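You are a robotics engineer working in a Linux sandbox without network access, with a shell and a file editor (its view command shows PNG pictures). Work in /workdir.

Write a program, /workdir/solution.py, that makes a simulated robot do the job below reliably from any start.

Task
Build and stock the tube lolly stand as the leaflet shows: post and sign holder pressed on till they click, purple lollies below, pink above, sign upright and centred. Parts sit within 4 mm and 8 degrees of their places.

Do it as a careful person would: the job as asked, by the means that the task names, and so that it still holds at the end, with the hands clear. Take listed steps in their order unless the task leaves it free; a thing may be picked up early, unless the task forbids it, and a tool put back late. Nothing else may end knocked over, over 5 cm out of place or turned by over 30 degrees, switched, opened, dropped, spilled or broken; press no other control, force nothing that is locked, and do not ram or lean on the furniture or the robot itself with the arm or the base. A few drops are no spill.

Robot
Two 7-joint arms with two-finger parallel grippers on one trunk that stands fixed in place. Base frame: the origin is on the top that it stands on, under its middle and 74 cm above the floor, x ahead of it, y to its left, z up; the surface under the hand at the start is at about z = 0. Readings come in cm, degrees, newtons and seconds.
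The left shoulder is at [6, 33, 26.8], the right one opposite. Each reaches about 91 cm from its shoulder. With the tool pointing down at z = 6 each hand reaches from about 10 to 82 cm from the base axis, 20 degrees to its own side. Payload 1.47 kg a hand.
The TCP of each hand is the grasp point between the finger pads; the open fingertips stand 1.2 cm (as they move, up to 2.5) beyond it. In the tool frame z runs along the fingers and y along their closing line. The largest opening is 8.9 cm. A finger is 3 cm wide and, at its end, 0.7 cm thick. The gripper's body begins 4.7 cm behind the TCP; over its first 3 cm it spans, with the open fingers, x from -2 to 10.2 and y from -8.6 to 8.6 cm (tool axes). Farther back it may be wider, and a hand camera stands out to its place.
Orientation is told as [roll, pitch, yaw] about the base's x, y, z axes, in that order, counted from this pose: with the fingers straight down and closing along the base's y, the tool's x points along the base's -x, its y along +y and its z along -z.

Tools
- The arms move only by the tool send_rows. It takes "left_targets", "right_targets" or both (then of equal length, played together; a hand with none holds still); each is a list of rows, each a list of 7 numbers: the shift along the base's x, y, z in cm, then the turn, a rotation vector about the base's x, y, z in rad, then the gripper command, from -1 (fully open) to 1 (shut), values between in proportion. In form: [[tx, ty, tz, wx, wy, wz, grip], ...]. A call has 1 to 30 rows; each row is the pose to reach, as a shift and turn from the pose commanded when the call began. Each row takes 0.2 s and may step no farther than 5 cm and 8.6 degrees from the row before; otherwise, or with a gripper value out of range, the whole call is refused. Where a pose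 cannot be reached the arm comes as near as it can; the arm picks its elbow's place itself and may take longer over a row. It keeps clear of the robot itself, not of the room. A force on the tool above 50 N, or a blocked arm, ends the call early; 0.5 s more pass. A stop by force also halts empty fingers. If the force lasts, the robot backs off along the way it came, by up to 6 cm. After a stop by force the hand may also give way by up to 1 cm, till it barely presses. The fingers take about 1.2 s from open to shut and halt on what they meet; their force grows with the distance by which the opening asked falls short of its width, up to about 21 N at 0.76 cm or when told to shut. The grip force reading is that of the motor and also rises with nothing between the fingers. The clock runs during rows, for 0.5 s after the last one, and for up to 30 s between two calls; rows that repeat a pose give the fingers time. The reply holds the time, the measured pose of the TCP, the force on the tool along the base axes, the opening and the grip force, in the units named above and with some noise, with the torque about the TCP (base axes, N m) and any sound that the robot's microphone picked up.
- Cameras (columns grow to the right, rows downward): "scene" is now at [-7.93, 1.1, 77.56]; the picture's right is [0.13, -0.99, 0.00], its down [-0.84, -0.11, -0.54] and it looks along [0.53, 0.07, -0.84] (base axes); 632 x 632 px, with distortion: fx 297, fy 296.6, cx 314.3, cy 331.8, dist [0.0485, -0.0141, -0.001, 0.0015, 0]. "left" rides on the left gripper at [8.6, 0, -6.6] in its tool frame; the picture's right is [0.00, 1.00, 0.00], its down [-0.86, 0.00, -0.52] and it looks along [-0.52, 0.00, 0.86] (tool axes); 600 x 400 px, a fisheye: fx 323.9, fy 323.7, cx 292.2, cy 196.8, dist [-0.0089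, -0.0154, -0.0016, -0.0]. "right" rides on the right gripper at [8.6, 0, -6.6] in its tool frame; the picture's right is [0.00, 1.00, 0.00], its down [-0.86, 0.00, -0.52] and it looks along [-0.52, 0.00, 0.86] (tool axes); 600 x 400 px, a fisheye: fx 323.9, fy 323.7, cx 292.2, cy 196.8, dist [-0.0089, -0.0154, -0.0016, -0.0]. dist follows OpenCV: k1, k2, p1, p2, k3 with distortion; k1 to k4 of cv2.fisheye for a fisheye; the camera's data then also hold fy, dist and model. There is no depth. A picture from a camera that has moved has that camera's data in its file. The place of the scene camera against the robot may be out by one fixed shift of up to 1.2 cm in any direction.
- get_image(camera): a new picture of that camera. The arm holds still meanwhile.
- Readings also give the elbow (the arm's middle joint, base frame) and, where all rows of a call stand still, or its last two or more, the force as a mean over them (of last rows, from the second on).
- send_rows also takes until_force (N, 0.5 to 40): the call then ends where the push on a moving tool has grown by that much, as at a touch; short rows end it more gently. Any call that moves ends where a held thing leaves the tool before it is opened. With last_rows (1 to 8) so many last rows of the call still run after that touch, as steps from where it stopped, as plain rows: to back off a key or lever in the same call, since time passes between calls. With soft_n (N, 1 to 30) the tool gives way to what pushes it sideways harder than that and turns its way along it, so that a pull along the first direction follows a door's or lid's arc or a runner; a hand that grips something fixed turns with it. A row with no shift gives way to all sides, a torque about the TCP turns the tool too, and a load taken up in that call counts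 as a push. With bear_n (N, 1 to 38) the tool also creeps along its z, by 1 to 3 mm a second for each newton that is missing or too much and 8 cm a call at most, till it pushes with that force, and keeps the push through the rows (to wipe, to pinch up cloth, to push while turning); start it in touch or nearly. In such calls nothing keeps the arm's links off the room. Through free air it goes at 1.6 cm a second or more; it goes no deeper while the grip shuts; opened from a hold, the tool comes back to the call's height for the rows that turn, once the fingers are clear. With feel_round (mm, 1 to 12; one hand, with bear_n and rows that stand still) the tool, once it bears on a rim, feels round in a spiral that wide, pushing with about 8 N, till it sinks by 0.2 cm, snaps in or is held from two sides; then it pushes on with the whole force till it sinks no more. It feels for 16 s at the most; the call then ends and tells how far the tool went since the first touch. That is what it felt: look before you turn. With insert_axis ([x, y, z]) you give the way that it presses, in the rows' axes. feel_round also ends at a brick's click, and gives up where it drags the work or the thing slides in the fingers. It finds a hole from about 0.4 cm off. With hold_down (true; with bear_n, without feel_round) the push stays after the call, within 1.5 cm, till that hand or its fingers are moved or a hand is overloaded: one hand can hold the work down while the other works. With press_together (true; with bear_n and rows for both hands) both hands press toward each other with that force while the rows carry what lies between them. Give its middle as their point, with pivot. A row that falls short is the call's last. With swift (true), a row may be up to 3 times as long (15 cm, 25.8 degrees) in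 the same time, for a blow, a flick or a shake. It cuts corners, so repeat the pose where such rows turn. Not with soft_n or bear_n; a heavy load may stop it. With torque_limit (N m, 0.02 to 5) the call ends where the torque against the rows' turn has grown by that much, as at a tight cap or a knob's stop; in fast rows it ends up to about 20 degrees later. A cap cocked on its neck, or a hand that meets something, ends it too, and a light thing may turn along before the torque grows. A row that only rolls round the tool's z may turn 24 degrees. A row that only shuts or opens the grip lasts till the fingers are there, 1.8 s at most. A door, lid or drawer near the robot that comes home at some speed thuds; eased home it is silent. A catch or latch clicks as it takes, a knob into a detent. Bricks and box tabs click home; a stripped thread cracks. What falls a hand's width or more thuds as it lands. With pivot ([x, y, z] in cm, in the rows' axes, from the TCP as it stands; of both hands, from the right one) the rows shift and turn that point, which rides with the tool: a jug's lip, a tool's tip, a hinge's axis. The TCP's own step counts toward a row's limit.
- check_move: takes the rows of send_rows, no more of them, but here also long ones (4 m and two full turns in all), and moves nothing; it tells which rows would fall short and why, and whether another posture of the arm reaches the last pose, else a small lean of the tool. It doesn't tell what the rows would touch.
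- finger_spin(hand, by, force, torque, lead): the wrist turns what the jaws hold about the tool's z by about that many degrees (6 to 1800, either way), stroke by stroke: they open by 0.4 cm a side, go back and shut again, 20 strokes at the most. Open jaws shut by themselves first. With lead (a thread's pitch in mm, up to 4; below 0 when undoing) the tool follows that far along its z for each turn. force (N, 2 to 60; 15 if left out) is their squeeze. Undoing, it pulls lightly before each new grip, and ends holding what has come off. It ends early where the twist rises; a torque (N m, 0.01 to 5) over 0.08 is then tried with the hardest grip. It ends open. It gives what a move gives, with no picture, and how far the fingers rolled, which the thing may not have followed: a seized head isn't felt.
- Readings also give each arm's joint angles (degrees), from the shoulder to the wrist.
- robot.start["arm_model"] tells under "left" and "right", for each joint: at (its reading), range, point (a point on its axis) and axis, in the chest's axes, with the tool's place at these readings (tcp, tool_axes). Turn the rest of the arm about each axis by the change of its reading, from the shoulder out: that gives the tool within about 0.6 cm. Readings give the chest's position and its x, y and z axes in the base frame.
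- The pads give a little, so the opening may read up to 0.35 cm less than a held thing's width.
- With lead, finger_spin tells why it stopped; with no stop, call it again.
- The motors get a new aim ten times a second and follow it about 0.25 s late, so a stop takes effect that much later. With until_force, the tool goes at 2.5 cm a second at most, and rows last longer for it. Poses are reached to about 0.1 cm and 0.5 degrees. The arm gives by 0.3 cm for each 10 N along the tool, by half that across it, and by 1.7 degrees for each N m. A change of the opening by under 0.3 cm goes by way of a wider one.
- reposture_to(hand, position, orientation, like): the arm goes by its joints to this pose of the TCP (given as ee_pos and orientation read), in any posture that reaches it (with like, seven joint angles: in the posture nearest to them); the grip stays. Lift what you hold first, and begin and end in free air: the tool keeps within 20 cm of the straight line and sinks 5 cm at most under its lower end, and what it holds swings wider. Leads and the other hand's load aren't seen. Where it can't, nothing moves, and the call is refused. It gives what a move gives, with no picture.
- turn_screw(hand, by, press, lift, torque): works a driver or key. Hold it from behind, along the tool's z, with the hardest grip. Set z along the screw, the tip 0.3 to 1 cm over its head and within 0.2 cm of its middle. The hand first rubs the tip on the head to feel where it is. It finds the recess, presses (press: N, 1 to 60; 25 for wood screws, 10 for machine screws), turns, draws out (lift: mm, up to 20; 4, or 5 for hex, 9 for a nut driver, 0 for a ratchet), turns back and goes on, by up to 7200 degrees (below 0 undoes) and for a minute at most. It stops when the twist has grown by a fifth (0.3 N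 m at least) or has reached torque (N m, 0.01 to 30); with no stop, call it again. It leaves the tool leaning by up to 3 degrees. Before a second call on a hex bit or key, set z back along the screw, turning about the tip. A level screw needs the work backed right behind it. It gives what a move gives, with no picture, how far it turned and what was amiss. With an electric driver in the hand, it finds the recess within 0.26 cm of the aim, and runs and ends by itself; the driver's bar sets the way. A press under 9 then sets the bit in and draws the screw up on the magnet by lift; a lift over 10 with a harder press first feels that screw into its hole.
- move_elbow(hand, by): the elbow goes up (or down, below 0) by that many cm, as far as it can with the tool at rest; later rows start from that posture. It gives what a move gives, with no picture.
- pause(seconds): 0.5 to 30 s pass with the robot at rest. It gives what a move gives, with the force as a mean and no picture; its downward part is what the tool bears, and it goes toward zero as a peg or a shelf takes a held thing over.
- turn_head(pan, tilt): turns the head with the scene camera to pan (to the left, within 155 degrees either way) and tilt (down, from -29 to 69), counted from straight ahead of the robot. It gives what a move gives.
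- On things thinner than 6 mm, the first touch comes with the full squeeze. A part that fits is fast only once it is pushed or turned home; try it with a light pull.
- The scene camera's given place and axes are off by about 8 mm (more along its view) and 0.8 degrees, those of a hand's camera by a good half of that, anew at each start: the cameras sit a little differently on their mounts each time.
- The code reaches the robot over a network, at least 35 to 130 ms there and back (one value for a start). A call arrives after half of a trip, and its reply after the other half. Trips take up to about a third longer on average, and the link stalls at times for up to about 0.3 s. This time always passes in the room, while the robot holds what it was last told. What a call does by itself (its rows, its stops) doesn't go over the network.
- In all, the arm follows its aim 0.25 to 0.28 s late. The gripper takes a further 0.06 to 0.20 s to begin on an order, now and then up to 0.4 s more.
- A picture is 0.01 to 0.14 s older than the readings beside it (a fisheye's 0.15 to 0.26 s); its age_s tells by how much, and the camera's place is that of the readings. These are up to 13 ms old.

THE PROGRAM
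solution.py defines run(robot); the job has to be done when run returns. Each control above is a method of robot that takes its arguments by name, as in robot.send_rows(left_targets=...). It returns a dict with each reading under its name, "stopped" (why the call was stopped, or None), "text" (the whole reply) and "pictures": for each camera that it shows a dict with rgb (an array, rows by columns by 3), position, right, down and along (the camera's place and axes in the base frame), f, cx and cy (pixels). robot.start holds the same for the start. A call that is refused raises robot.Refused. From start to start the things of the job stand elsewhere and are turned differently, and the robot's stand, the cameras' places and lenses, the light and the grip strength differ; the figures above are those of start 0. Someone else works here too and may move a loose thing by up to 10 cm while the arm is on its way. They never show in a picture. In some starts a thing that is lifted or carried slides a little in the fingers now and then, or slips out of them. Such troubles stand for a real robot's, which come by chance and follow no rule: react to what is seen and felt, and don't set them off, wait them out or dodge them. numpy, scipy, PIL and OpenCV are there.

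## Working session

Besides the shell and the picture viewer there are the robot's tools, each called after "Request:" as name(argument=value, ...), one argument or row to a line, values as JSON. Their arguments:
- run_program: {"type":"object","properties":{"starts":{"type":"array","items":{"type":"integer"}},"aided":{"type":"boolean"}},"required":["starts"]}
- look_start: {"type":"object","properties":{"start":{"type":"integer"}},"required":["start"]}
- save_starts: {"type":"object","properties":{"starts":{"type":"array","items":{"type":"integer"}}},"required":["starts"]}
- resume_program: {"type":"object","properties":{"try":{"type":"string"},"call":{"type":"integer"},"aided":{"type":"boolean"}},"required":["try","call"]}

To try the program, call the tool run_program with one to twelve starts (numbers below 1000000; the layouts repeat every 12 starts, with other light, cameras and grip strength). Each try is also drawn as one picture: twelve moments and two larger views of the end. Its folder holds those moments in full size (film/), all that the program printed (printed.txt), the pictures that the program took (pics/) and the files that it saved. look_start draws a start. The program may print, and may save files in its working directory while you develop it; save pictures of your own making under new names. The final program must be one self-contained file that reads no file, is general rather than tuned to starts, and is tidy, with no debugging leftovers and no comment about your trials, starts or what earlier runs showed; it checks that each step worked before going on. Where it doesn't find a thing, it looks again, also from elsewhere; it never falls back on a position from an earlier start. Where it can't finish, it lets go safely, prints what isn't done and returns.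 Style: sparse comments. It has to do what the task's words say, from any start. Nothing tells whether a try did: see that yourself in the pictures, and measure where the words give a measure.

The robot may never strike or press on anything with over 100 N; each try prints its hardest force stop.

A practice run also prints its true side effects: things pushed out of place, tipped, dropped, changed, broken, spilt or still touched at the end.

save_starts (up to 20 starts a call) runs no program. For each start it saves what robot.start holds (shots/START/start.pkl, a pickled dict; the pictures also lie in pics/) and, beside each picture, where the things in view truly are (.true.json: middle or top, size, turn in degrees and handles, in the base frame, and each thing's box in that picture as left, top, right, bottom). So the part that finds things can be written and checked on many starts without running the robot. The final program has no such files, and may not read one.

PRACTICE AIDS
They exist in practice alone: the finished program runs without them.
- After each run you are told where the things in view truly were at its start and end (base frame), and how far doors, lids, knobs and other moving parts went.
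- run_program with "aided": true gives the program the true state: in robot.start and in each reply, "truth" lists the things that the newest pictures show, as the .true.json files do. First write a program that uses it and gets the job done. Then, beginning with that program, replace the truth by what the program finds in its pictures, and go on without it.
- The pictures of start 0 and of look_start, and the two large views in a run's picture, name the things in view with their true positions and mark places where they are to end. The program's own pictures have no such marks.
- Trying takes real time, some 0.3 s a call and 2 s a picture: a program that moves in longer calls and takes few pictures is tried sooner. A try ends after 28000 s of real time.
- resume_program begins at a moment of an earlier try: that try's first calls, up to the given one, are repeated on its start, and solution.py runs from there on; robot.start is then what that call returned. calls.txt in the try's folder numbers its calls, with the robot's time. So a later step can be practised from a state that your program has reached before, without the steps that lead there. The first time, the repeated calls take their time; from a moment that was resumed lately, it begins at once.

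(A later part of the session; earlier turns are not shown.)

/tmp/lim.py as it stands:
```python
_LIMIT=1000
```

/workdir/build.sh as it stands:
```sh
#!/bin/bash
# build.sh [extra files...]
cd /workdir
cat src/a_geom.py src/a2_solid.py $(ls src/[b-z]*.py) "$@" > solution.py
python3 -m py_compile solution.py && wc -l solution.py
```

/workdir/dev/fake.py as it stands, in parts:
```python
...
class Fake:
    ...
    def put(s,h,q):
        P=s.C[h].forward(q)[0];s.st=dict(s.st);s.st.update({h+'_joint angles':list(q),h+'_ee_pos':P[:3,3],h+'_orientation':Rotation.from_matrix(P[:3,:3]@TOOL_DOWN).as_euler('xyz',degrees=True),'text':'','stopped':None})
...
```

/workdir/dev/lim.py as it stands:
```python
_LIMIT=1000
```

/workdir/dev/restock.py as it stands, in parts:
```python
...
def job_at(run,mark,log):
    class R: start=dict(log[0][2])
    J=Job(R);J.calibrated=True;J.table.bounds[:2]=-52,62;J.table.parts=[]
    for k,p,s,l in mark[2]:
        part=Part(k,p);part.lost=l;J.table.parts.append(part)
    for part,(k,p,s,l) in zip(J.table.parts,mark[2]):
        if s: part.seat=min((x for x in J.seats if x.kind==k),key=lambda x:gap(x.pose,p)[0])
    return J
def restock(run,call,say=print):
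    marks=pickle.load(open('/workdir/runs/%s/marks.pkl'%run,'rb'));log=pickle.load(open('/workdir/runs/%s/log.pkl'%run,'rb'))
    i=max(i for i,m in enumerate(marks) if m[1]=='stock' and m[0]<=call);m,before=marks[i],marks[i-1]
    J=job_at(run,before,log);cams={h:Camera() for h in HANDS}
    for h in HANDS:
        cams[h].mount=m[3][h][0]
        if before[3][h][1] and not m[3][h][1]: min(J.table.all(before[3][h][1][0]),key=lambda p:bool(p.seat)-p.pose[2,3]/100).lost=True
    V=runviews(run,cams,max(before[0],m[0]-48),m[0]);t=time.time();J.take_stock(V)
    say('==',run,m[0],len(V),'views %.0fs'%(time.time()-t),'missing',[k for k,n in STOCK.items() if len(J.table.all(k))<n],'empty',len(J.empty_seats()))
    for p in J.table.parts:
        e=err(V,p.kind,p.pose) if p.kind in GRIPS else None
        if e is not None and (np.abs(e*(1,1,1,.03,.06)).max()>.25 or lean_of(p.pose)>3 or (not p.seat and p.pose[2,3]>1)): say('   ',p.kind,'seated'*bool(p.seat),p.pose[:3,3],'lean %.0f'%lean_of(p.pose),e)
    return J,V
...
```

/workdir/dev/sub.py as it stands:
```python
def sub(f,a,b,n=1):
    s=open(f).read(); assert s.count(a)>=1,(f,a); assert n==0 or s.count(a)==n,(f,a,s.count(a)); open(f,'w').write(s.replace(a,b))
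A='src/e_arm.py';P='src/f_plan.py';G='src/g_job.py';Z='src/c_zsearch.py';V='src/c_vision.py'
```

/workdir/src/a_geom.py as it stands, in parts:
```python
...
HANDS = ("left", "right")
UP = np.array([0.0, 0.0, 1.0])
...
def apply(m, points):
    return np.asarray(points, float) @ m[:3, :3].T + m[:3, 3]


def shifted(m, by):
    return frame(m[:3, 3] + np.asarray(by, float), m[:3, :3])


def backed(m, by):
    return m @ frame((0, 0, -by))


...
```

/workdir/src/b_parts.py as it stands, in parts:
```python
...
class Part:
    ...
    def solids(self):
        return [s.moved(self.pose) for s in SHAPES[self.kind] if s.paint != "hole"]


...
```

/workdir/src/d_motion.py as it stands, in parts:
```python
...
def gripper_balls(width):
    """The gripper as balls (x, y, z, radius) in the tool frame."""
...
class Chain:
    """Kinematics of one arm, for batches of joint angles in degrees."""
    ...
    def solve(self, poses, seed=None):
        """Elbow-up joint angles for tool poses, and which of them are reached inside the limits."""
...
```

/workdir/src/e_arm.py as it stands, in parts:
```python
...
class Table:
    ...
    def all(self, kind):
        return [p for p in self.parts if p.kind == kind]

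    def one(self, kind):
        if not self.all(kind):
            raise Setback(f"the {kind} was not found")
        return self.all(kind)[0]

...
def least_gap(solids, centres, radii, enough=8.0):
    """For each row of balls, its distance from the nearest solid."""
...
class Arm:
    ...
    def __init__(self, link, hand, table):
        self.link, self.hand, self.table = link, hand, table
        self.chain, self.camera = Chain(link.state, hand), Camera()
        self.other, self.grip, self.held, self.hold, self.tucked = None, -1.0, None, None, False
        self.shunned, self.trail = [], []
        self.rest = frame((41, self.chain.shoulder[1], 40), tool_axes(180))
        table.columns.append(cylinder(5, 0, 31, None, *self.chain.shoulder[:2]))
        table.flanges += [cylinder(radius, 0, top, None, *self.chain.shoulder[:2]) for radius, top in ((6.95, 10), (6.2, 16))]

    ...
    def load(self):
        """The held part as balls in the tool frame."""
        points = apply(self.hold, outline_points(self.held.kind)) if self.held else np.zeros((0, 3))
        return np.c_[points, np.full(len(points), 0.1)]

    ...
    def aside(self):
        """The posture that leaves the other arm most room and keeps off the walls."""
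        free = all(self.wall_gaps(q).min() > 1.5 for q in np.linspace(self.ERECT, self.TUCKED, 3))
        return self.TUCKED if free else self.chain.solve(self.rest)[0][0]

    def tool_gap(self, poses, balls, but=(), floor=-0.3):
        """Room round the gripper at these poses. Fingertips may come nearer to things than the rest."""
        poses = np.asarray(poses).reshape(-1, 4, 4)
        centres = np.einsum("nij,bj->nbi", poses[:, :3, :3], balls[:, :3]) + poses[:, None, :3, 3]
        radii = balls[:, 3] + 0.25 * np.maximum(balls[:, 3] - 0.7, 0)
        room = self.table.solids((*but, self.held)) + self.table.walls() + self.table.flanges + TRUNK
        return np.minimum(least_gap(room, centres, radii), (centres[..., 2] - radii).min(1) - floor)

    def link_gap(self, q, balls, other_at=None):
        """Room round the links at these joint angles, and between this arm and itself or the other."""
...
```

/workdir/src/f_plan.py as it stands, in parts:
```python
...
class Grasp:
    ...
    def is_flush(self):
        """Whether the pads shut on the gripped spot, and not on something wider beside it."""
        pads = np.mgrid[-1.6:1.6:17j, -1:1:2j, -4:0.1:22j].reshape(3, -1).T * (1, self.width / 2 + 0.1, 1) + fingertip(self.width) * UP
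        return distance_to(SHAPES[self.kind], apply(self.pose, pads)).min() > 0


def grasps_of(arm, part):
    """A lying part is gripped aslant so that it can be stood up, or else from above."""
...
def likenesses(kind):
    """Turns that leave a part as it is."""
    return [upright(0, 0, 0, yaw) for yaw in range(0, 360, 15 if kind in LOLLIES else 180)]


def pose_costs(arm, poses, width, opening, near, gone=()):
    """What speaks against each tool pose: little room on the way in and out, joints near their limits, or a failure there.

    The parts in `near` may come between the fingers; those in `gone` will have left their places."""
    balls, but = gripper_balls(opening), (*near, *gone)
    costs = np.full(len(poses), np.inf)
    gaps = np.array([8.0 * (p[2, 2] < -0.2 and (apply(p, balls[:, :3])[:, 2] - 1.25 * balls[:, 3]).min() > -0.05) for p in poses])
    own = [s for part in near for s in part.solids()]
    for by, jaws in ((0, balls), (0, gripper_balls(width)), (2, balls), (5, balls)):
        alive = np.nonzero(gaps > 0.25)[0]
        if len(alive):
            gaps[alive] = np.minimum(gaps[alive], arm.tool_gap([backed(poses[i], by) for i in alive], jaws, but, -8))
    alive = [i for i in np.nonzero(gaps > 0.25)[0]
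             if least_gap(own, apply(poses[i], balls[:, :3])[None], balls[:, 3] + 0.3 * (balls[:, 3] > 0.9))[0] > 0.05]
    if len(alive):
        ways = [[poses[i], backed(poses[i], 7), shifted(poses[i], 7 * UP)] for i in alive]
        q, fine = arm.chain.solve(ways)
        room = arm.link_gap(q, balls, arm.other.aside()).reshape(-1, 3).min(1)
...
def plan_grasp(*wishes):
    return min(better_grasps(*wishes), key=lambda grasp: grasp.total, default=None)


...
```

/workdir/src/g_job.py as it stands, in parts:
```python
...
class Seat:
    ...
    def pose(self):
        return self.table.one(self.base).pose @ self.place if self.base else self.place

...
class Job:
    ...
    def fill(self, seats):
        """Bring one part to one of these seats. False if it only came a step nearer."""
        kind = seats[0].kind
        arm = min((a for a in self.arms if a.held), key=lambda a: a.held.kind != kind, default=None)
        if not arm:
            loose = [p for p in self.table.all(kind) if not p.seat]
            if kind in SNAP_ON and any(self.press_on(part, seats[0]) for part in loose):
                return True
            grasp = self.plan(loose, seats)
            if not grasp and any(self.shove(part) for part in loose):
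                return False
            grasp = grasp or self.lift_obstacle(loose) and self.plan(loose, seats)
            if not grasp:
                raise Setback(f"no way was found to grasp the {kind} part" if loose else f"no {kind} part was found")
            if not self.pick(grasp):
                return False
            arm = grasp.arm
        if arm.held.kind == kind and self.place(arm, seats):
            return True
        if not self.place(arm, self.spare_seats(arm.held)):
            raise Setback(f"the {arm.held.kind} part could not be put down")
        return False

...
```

Request:
resume_program(
  try="043_start107",
  call=219,
  aided=true,
)

```text
start 107: the program ran to its end; ended at 1706 s after 502 calls; force stops 0; side effects: none; picture: runs/045_start107/film.png
truly, at the start (base frame, cm): weighted stand foot middle [35.3, 7.7, 1.9], turned -81.0 degrees; upper tier middle [14.6, 21.5, 1.2], turned 3.0 degrees; stand sign middle [23.2, -9.7, 5.1], turned -93.0 degrees; purple tube lolly middle [21.5, 40.1, 4.0], turned -33.0 degrees; purple tube lolly middle [34.6, 49.5, 4.0], turned -44.0 degrees; purple tube lolly middle [44.2, 20.9, 4.0], turned -128.0 degrees; purple tube lolly middle [33.1, 27.9, 4.0], turned -94.0 degrees; pink tube lolly middle [41.4, -16.4, 4.0], turned 129.0 degrees; pink tube lolly middle [41.4, -31.5, 4.4], turned -46.0 degrees; pink tube lolly middle [29.7, -10.7, 4.0], turned 81.0 degrees; leaflet middle [59.7, -1.0, 13.3], turned -94.0 degrees; sign rest middle [23.2, -9.7, 1.0], turned -93.0 degrees; strawberry lolly tray middle [36.4, -27.9, 1.1], turned -98.0 degrees; grape lolly tray middle [33.0, 39.0, 1.1], turned -90.0 degrees; parts block middle [16.6, 5.6, 1.3], turned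 -84.0 degrees; gumball refill box middle [57.0, 79.0, 5.0], turned -98.0 degrees
truly, at the end (base frame, cm): weighted stand foot middle [35.3, 7.7, 1.9], turned -81.0 degrees; upper tier middle [14.6, 21.5, 1.2], turned 3.0 degrees; stand sign middle [23.2, -9.7, 5.1], turned -93.0 degrees; purple tube lolly middle [36.3, 1.1, 5.8], turned -99.0 degrees; purple tube lolly middle [28.8, 6.6, 5.8], turned 175.0 degrees; purple tube lolly middle [41.8, 8.7, 5.8], turned -135.0 degrees; purple tube lolly middle [34.4, 14.2, 5.8], turned -131.0 degrees; pink tube lolly middle [41.4, -16.4, 4.0], turned 129.0 degrees; pink tube lolly middle [41.4, -31.5, 4.4], turned -46.0 degrees; pink tube lolly middle [14.6, -19.5, 4.0], turned -55.0 degrees; pink tube lolly middle [29.7, -10.7, 4.0], turned 81.0 degrees; stand post middle [37.7, 4.6, 3.1], turned -97.0 degrees; sign holder middle [13.2, -10.4, 3.9], turned 172.0 degrees; strawberry lolly tray middle [36.4, -27.9, 1.1], turned -98.0 degrees; grape lolly tray middle [33.0, 39.0, 1.1], turned -90.0 degrees
Setback: no way was found to grasp the post part.
Setback: no way was found to grasp the post part.
Setback: no way was found to grasp the post part.
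Setback: no way was found to grasp the post part.
Setback: no way was found to grasp the post part.
Setback: no way was found to grasp the post part.
Setback: no way was found to grasp the post part.
Setback: no way was found to grasp the post part.
Setback: no way was found to grasp the post part.
Setback: no way was found to grasp the post part.
Setback: no way was found to grasp the post part.
Setback: no way was found to grasp the post part.
Setback: no way was found to grasp the post part.
Setback: no way was found to grasp the post part.
Not done: post, tier, holder, pink, pink, pink, pink, sign, centring the sign
calls 503, real 951 s, cpu 355 s
```

```bash
cd /workdir; grep -v "base\|hold \|hover" runs/045_start107/dev.txt | cut -c1-150 | head -40
```

```text
  34 STOCK 15 views; edges [-51.5  67.5  66. ] 
  34       post  [30.47  5.49  3.06] lean 89 err[0.07 0.05 0.04 0.07 0.36]
  34       missing [] empty 8
  34 SHOVE False post [30.47  5.49  3.06] -> [30.47  5.49  3.06]
  66 STOCK 15 views; edges [-51.5  67.5  66. ] 
  66       post  [30.47  5.49  3.06] lean 89 err[0.07 0.05 0.04 0.07 0.36]
  66       missing [] empty 8
  66 SHOVE False post [30.47  5.49  3.06] -> [30.47  5.49  3.06]
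 107 STOCK 15 views; edges [-51.5  67.5  66. ] 
 107       post  [30.47  5.49  3.06] lean 89 err[0.07 0.05 0.04 0.07 0.36]
 107       missing [] empty 8
 107 SHOVE False post [30.47  5.49  3.06] -> [30.47  5.49  3.06]
 143 STOCK 15 views; edges [-51.5  67.5  66. ] 
 143       post  [30.47  5.49  3.06] lean 89 err[0.07 0.05 0.04 0.07 0.36]
 143       tray  [32.94 38.65  0.  ] lean 0 err[-0.06 -0.35  0.    0.02  0.  ]
 143       missing [] empty 8
 143 SHOVE False post [30.47  5.49  3.06] -> [30.47  5.49  3.06]
 185 STOCK 15 views; edges [-51.5  67.5  66. ] 
 185       post  [30.47  5.49  3.06] lean 89 err[0.07 0.05 0.04 0.07 0.36]
 185       tray  [32.94 38.65  0.  ] lean 0 err[-0.06 -0.35  0.    0.02  0.  ]
 185       missing [] empty 8
 185 SHOVE False post [30.47  5.49  3.06] -> [30.47  5.49  3.06]
 220 STOCK 15 views; edges [-51.5  67.5  66. ] 
 220       post  [30.47  5.49  3.06] lean 89 err[0.07 0.05 0.04 0.07 0.36]
 220       tray  [32.94 38.65  0.  ] lean 0 err[-0.06 -0.35  0.    0.02  0.  ]
 220       missing [] empty 8
 220 SHOVE False post [30.47  5.49  3.06] -> [30.47  5.49  3.06]
 252 STOCK 15 views; edges [-51.5  67.5  66. ] 
 252       post  [30.47  5.49  3.06] lean 89 err[0.07 0.05 0.04 0.07 0.36]
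 252       tray  [32.94 38.65  0.  ] lean 0 err[-0.06 -0.35  0.    0.02  0.  ]
 252       missing [] empty 8
 252 SHOVE False post [30.47  5.49  3.06] -> [30.47  5.49  3.06]
 284 STOCK 15 views; edges [-51.5  67.5  66. ] 
 284       post  [30.47  5.49  3.06] lean 89 err[0.07 0.05 0.04 0.07 0.36]
 284       tray  [32.94 38.65  0.  ] lean 0 err[-0.06 -0.35  0.    0.02  0.  ]
 284       missing [] empty 8
 284 SHOVE False post [30.47  5.49  3.06] -> [30.47  5.49  3.06]
 325 STOCK 15 views; edges [-51.5  67.5  66. ] 
 325       post  [30.47  5.49  3.06] lean 89 err[0.07 0.05 0.04 0.07 0.36]
 325       tray  [32.94 38.65  0.  ] lean 0 err[-0.06 -0.35  0.    0.02  0.  ]
```

```bash
cd /workdir && cat > dev/at.py <<'E'
import sys;sys.argv=['x']
__name__='m'
exec(open('/workdir/dev/restock.py').read())
def at(run,call):
    marks=pickle.load(open('/workdir/runs/%s/marks.pkl'%run,'rb'));log=pickle.load(open('/workdir/runs/%s/log.pkl'%run,'rb'))
    J=job_at(run,[m for m in marks if m[0]<=call][-1],log)
    F=Fake(0);F.start=J.link.state;F.st=dict(F.start);F.C={h:Chain(F.start,h) for h in HANDS}
    for arm in J.arms: F.put(arm.hand,arm.chain.solve(arm.rest)[0][0])
    J.link.state=F.st;J.link.robot=F
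    return J
E
cat > /tmp/e.py <<'E'
exec(open('dev/at.py').read())
J=at('045_start107',34);part=J.table.one('post');print(part.pose)
for o in J.table.all('purple'):
    o.lost=True;print(o.pose[:3,3],[(g:=plan_grasp([a],part,[part.pose])) and g.total for a in J.arms]);o.lost=False
max(J.table.all('purple'),key=lambda p:p.pose[0,3]).lost=True
arm=J.arms[1];R=[]
for g in grasps_of(arm,part):
    if not g.is_flush(): continue
    for l in likenesses('post'):
        p=part.pose@l@g.pose
        if p[2,2]>-.2: continue
        b=gripper_balls(g.opening)
        gp=min(arm.tool_gap([backed(p,k) for k in (0,2,5)],b,[part]))
        own=least_gap(part.solids(), apply(p, b[:, :3])[None], b[:, 3] + 0.3 * (b[:, 3] > 0.9))[0]
        q,fine=arm.chain.solve([p,backed(p,7),shifted(p,7*UP)])
        R.append((gp,own,g.width,g.opening,g.pose[2,3],p[:3,2],p[:3,0],fine,arm.link_gap(q,b,arm.other.aside()),q[0]))
for r in sorted(R,key=lambda r:-r[0])[:12]: print(np.array(r[:5]),*r[5:])
E
python3 /tmp/e.py
```

```text
[[ 0.11  0.04  0.99 30.47]
 [ 0.89  0.44 -0.12  5.49]
 [-0.44  0.9   0.01  3.06]
 [ 0.    0.    0.    1.  ]]
[34.35 14.23  1.8 ] [None, None]
[28.84  6.7   1.8 ] [None, None]
[36.37  1.19  1.8 ] [None, None]
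[41.88  8.72  1.8 ] [None, None]
[ 0.25  0.34  1.25  1.95 12.6 ] [-0.04 -0.44 -0.9 ] [-0.99  0.12 -0.01] [ True  True  True] [7.   4.11 6.58] [  51.55   41.3     0.     87.22  -14.53   74.41 -114.92]
[ 0.25  0.34  1.25  1.95 12.6 ] [-0.04 -0.44 -0.9 ] [ 0.99 -0.12  0.01] [ True  True  True] [7.   4.11 6.58] [ 51.53  41.32   0.    87.18 -14.54  74.42  65.07]
[0.16 0.34 2.06 2.76 8.96] [-0.53 -0.32 -0.78] [ 0.84 -0.32 -0.44] [ True  True  True] [4.68 4.04 7.  ] [44.81 52.79  0.   68.44  8.41 96.45 56.8 ]
[0.16 0.34 2.06 2.76 8.96] [-0.53 -0.32 -0.78] [-0.84  0.32  0.44] [ True  True  True] [4.7  4.06 7.  ] [  44.83   52.76    0.     68.47    8.42   96.44 -123.19]
[ 0.15  0.79  1.25  2.85 13.79] [-0.53 -0.32 -0.78] [-0.84  0.32  0.44] [ True False  True] [0.34 1.33 3.01] [  41.54   62.28    0.     51.57    6.55  104.15 -125.14]
[ 0.12  0.79  1.25  2.85 13.96] [-0.53 -0.32 -0.78] [-0.84  0.32  0.44] [ True False  True] [0.31 1.28 2.82] [  41.5    62.93    0.     49.93    6.55  105.14 -125.07]
[ 0.12  0.34  1.25  1.95 13.96] [-0.53 -0.32 -0.78] [-0.84  0.32  0.44] [ True False  True] [0.31 1.28 2.82] [  41.5    62.93    0.     49.93    6.55  105.14 -125.07]
[ 0.08  0.58  1.25  2.85 12.6 ] [-0.04 -0.44 -0.9 ] [-0.99  0.12 -0.01] [ True  True  True] [7.   4.11 6.58] [  51.55   41.3     0.     87.22  -14.53   74.41 -114.92]
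[ 0.08  0.58  1.25  2.85 12.6 ] [-0.04 -0.44 -0.9 ] [ 0.99 -0.12  0.01] [ True  True  True] [7.   4.11 6.58] [ 51.53  41.32   0.    87.18 -14.54  74.42  65.07]
[0.05 0.35 2.06 2.76 8.3 ] [-0.04 -0.44 -0.9 ] [-0.99  0.12 -0.01] [ True  True  True] [7.   4.72 6.97] [  55.04   37.4     0.     93.87  -13.26   72.38 -111.51]
[0.05 0.35 2.06 2.76 8.3 ] [-0.04 -0.44 -0.9 ] [ 0.99 -0.12  0.01] [ True  True  True] [7.   4.71 6.96] [ 55.02  37.42   0.    93.84 -13.27  72.39  68.47]
[0.02 0.35 2.06 2.76 7.6 ] [-0.04 -0.44 -0.9 ] [-0.99  0.12 -0.01] [ True  True  True] [7.   4.93 7.  ] [  55.64   36.83    0.     94.84  -13.04   72.09 -110.96]
```

```bash
cd /workdir && python3 - <<'E'
exec(open('dev/sub.py').read())
sub(P,'gaps > 0.25','gaps > arm.leeway',2)
sub(A,'self.shunned, self.trail = [], []','self.shunned, self.trail, self.leeway = [], [], 0.25')
sub(G,'''        kind = seats[0].kind
        arm = min(''','''        kind = seats[0].kind
        for arm in self.arms:
            arm.leeway = 0.25 if self.misses < 3 else 0.02
        arm = min(''')
E
cat > /tmp/e.py <<'E'
exec(open('dev/at.py').read())
J=at('045_start107',34);part=J.table.one('post')
for a in J.arms: a.leeway=.02
print([(g:=plan_grasp([a],part,[part.pose])) and g.total for a in J.arms])
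for o in J.table.all('purple'):
    o.lost=True;print(o.pose[:3,3],[(g:=plan_grasp([a],part,[part.pose])) and g.total for a in J.arms]);o.lost=False
E
python3 /tmp/e.py;  ./build.sh /tmp/res.py dev/rec.py dev/lim.py
```

```text
[None, None]
[34.35 14.23  1.8 ] [None, None]
[28.84  6.7   1.8 ] [None, None]
[36.37  1.19  1.8 ] [np.float64(18.653079230878404), np.float64(19.621497081482765)]
[41.88  8.72  1.8 ] [np.float64(16.220923058118643), np.float64(17.522587334396015)]
2085 solution.py
```

Request:
resume_program(
  try="043_start107",
  call=219,
  aided=true,
)

```text
start 107: the program ran to its end; ended at 1393 s after 458 calls; force stops 0; side effects: none; picture: runs/046_start107/film.png
truly, at the start (base frame, cm): weighted stand foot middle [35.3, 7.7, 1.9], turned -81.0 degrees; upper tier middle [14.6, 21.5, 1.2], turned 3.0 degrees; stand sign middle [23.2, -9.7, 5.1], turned -93.0 degrees; purple tube lolly middle [21.5, 40.1, 4.0], turned -33.0 degrees; purple tube lolly middle [34.6, 49.5, 4.0], turned -44.0 degrees; purple tube lolly middle [44.2, 20.9, 4.0], turned -128.0 degrees; purple tube lolly middle [33.1, 27.9, 4.0], turned -94.0 degrees; pink tube lolly middle [41.4, -16.4, 4.0], turned 129.0 degrees; pink tube lolly middle [41.4, -31.5, 4.4], turned -46.0 degrees; pink tube lolly middle [29.7, -10.7, 4.0], turned 81.0 degrees; leaflet middle [59.7, -1.0, 13.3], turned -94.0 degrees; sign rest middle [23.2, -9.7, 1.0], turned -93.0 degrees; strawberry lolly tray middle [36.4, -27.9, 1.1], turned -98.0 degrees; grape lolly tray middle [33.0, 39.0, 1.1], turned -90.0 degrees; parts block middle [16.6, 5.6, 1.3], turned -84.0 degrees; gumball refill box middle [57.0, 79.0, 5.0], turned -98.0 degrees
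truly, at the end (base frame, cm): weighted stand foot middle [35.4, 7.7, 1.9], turned -81.0 degrees; upper tier middle [35.4, 7.7, 13.8], turned -83.0 degrees; stand sign middle [35.3, 7.8, 25.8], turned -81.0 degrees; purple tube lolly middle [36.4, 1.2, 5.8], turned -129.0 degrees; purple tube lolly middle [28.9, 6.6, 5.8], turned 175.0 degrees; purple tube lolly middle [41.8, 8.7, 5.8], turned -135.0 degrees; purple tube lolly middle [34.4, 14.2, 5.8], turned -131.0 degrees; pink tube lolly middle [32.9, 4.5, 17.0], turned 136.0 degrees; pink tube lolly middle [32.1, 10.3, 17.0], turned -67.0 degrees; pink tube lolly middle [37.9, 11.0, 17.0], turned 164.0 degrees; pink tube lolly middle [38.6, 5.2, 17.0], turned -122.0 degrees; stand post middle [35.4, 7.7, 9.4], turned -82.0 degrees; sign holder middle [35.4, 7.7, 19.0], turned 99.0 degrees; strawberry lolly tray middle [36.4, -27.9, 1.1], turned -98.0 degrees; grape lolly tray middle [33.0, 39.0, 1.1], turned -90.0 degrees
Setback: no way was found to grasp the post part.
Setback: no way was found to grasp the post part.
Setback: no way was found to grasp the post part.
The stand is built and stocked.
calls 459, real 629 s, cpu 167 s
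```

```bash
cd /workdir; grep -v "base\|tray\|missing" runs/046_start107/dev.txt | cut -c1-150 | sed -n 10,42p
```

```text
 143 STOCK 15 views; edges [-51.5  67.5  66. ] 
 143       post  [30.46  5.5   3.05] lean 89 err[0.06 0.05 0.03 0.1  0.44]
 143 SHOVE False post [30.46  5.5   3.05] -> [30.46  5.5   3.05]
 143 PICK purple right [36.37  1.19  1.8 ] lean 0 cost 0.6 pitch 0
 149    hover err[ 0.04  0.01 -0.    0.    0.  ] sup [0.88] n 116
 152    picked True w 2.15
 154 PICK post left [30.46  5.5   3.05] lean 89 cost 13.7 pitch 90
 166    hover err[0.03 0.04 0.1  0.28 1.03] sup [0.48 0.55 0.46] n 559
 169    picked True w 2.28
 169    placed False  err[ 0.03  0.08  3.65 -0.05  1.1 ] sup [0.49 0.49 0.43] n518
 173    hold  err[ 0.04 -0.06  0.2   0.97  0.99] sup [0.48] n173 tip moved [-0.04  0.02 -0.06] swing -0.2
 175    push True off [ 0.01 -0.04  0.17] F [0.8 0.8 0.5]
 177    placed True  err[ 0.06  0.2  -2.    1.    1.  ] sup [0.51] n168
 184    hold  err[-0.02 -0.11 -0.03  0.    0.4 ] sup [0.67 0.66] n123 tip moved [-0.01  0.07  0.04] swing 0.1
 188    push True off [ 0.05 -0.02 -0.  ] F [-1.4 -1.1  4.7]
 192    placed True seat err[-0.03 -0.01  0.    0.    0.  ] sup [0.7  0.84] n164
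 192 PICK post left [40.38 17.73  1.3 ] lean 90 cost 6.8 pitch 60
 207    hover err[-0.08  0.03 -0.01 -0.39  0.36] sup [0.64 0.71 0.63] n 375
 210    picked True w 1.31
 217    hold  err[-0.05  0.07 -0.04  1.61 -0.1 ] sup [0.27 0.62] n183 tip moved [-0.03 -0.05  0.  ] swing -0.4
 222   [send_rows ['heard: snap']]
 222    push True off [ 0.14 -0.08 -0.04] F [-3.5  7.3 16.4]
 224    placed True seat err[-0.24 -0.09 -3.75  1.82 -1.  ] sup [0.36 0.14] n172
 224 PICK tier left [14.69 21.5   0.  ] lean 0 cost 3.9 pitch 30
 233    hover err[0.05 0.01 0.   0.24 0.  ] sup [0.72] n 588
 236    picked True w 2.01
 243    hold  err[-0.01 -0.02 -0.07 -0.05  0.64] sup [0.48 0.5 ] n819 tip moved [ 0.03 -0.01 -0.01] swing 0.4
 246    push True off [ 0.03 -0.07  0.03] F [-2.7  1.9  4.4]
 250    placed True seat err[-0.04  0.01 -0.   -0.18  0.  ] sup [0.56 0.49] n1165
 250 PICK holder left [ 13.28 -10.46   0.  ] lean 0 cost 1.1 pitch 0
 262    hover err[-0.05 -0.02  0.    0.33  0.  ] sup [0.37 0.43 0.6 ] n 349
 265    picked True w 1.42
 271    hold  err[-0.03 -0.05 -0.01 -0.08  0.59] sup [0.46 0.54] n248 tip moved [0.07 0.   0.  ] swing 0.7
```

```bash
cd /workdir && ./build.sh && cp solution.py keep/v2.py && cat dev/finals.py | head -30
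```

```text
1983 solution.py
import pickle,glob,os,sys,numpy as np
for d in sorted(glob.glob('/workdir/runs/0*')):
    if int(os.path.basename(d)[:3])<int(sys.argv[1]) or not os.path.exists(d+'/log.pkl'): continue
    log=pickle.load(open(d+'/log.pkl','rb'));T={}
    for n,k,r in log[-45:]:
        if n=='get_image':
            for t in r.get('truth') or []: T[t['name']]=t
    if 'stand sign' in T and T['stand sign']['centre'][2]>20:
        s=T['stand sign'];a=np.radians(s['yaw']);R=np.array([[np.cos(a),np.sin(a)],[-np.sin(a),np.cos(a)]]);f=np.array(T['weighted stand foot']['centre'][:2])
        print(os.path.basename(d),*['%s %s t%d'%(n[-6:],np.round(R@(np.array(T[n]['centre'][:2])-f),2),T[n]['tilt']) for n in ('stand sign','sign holder','upper tier') if n in T],s['centre'][2])
```

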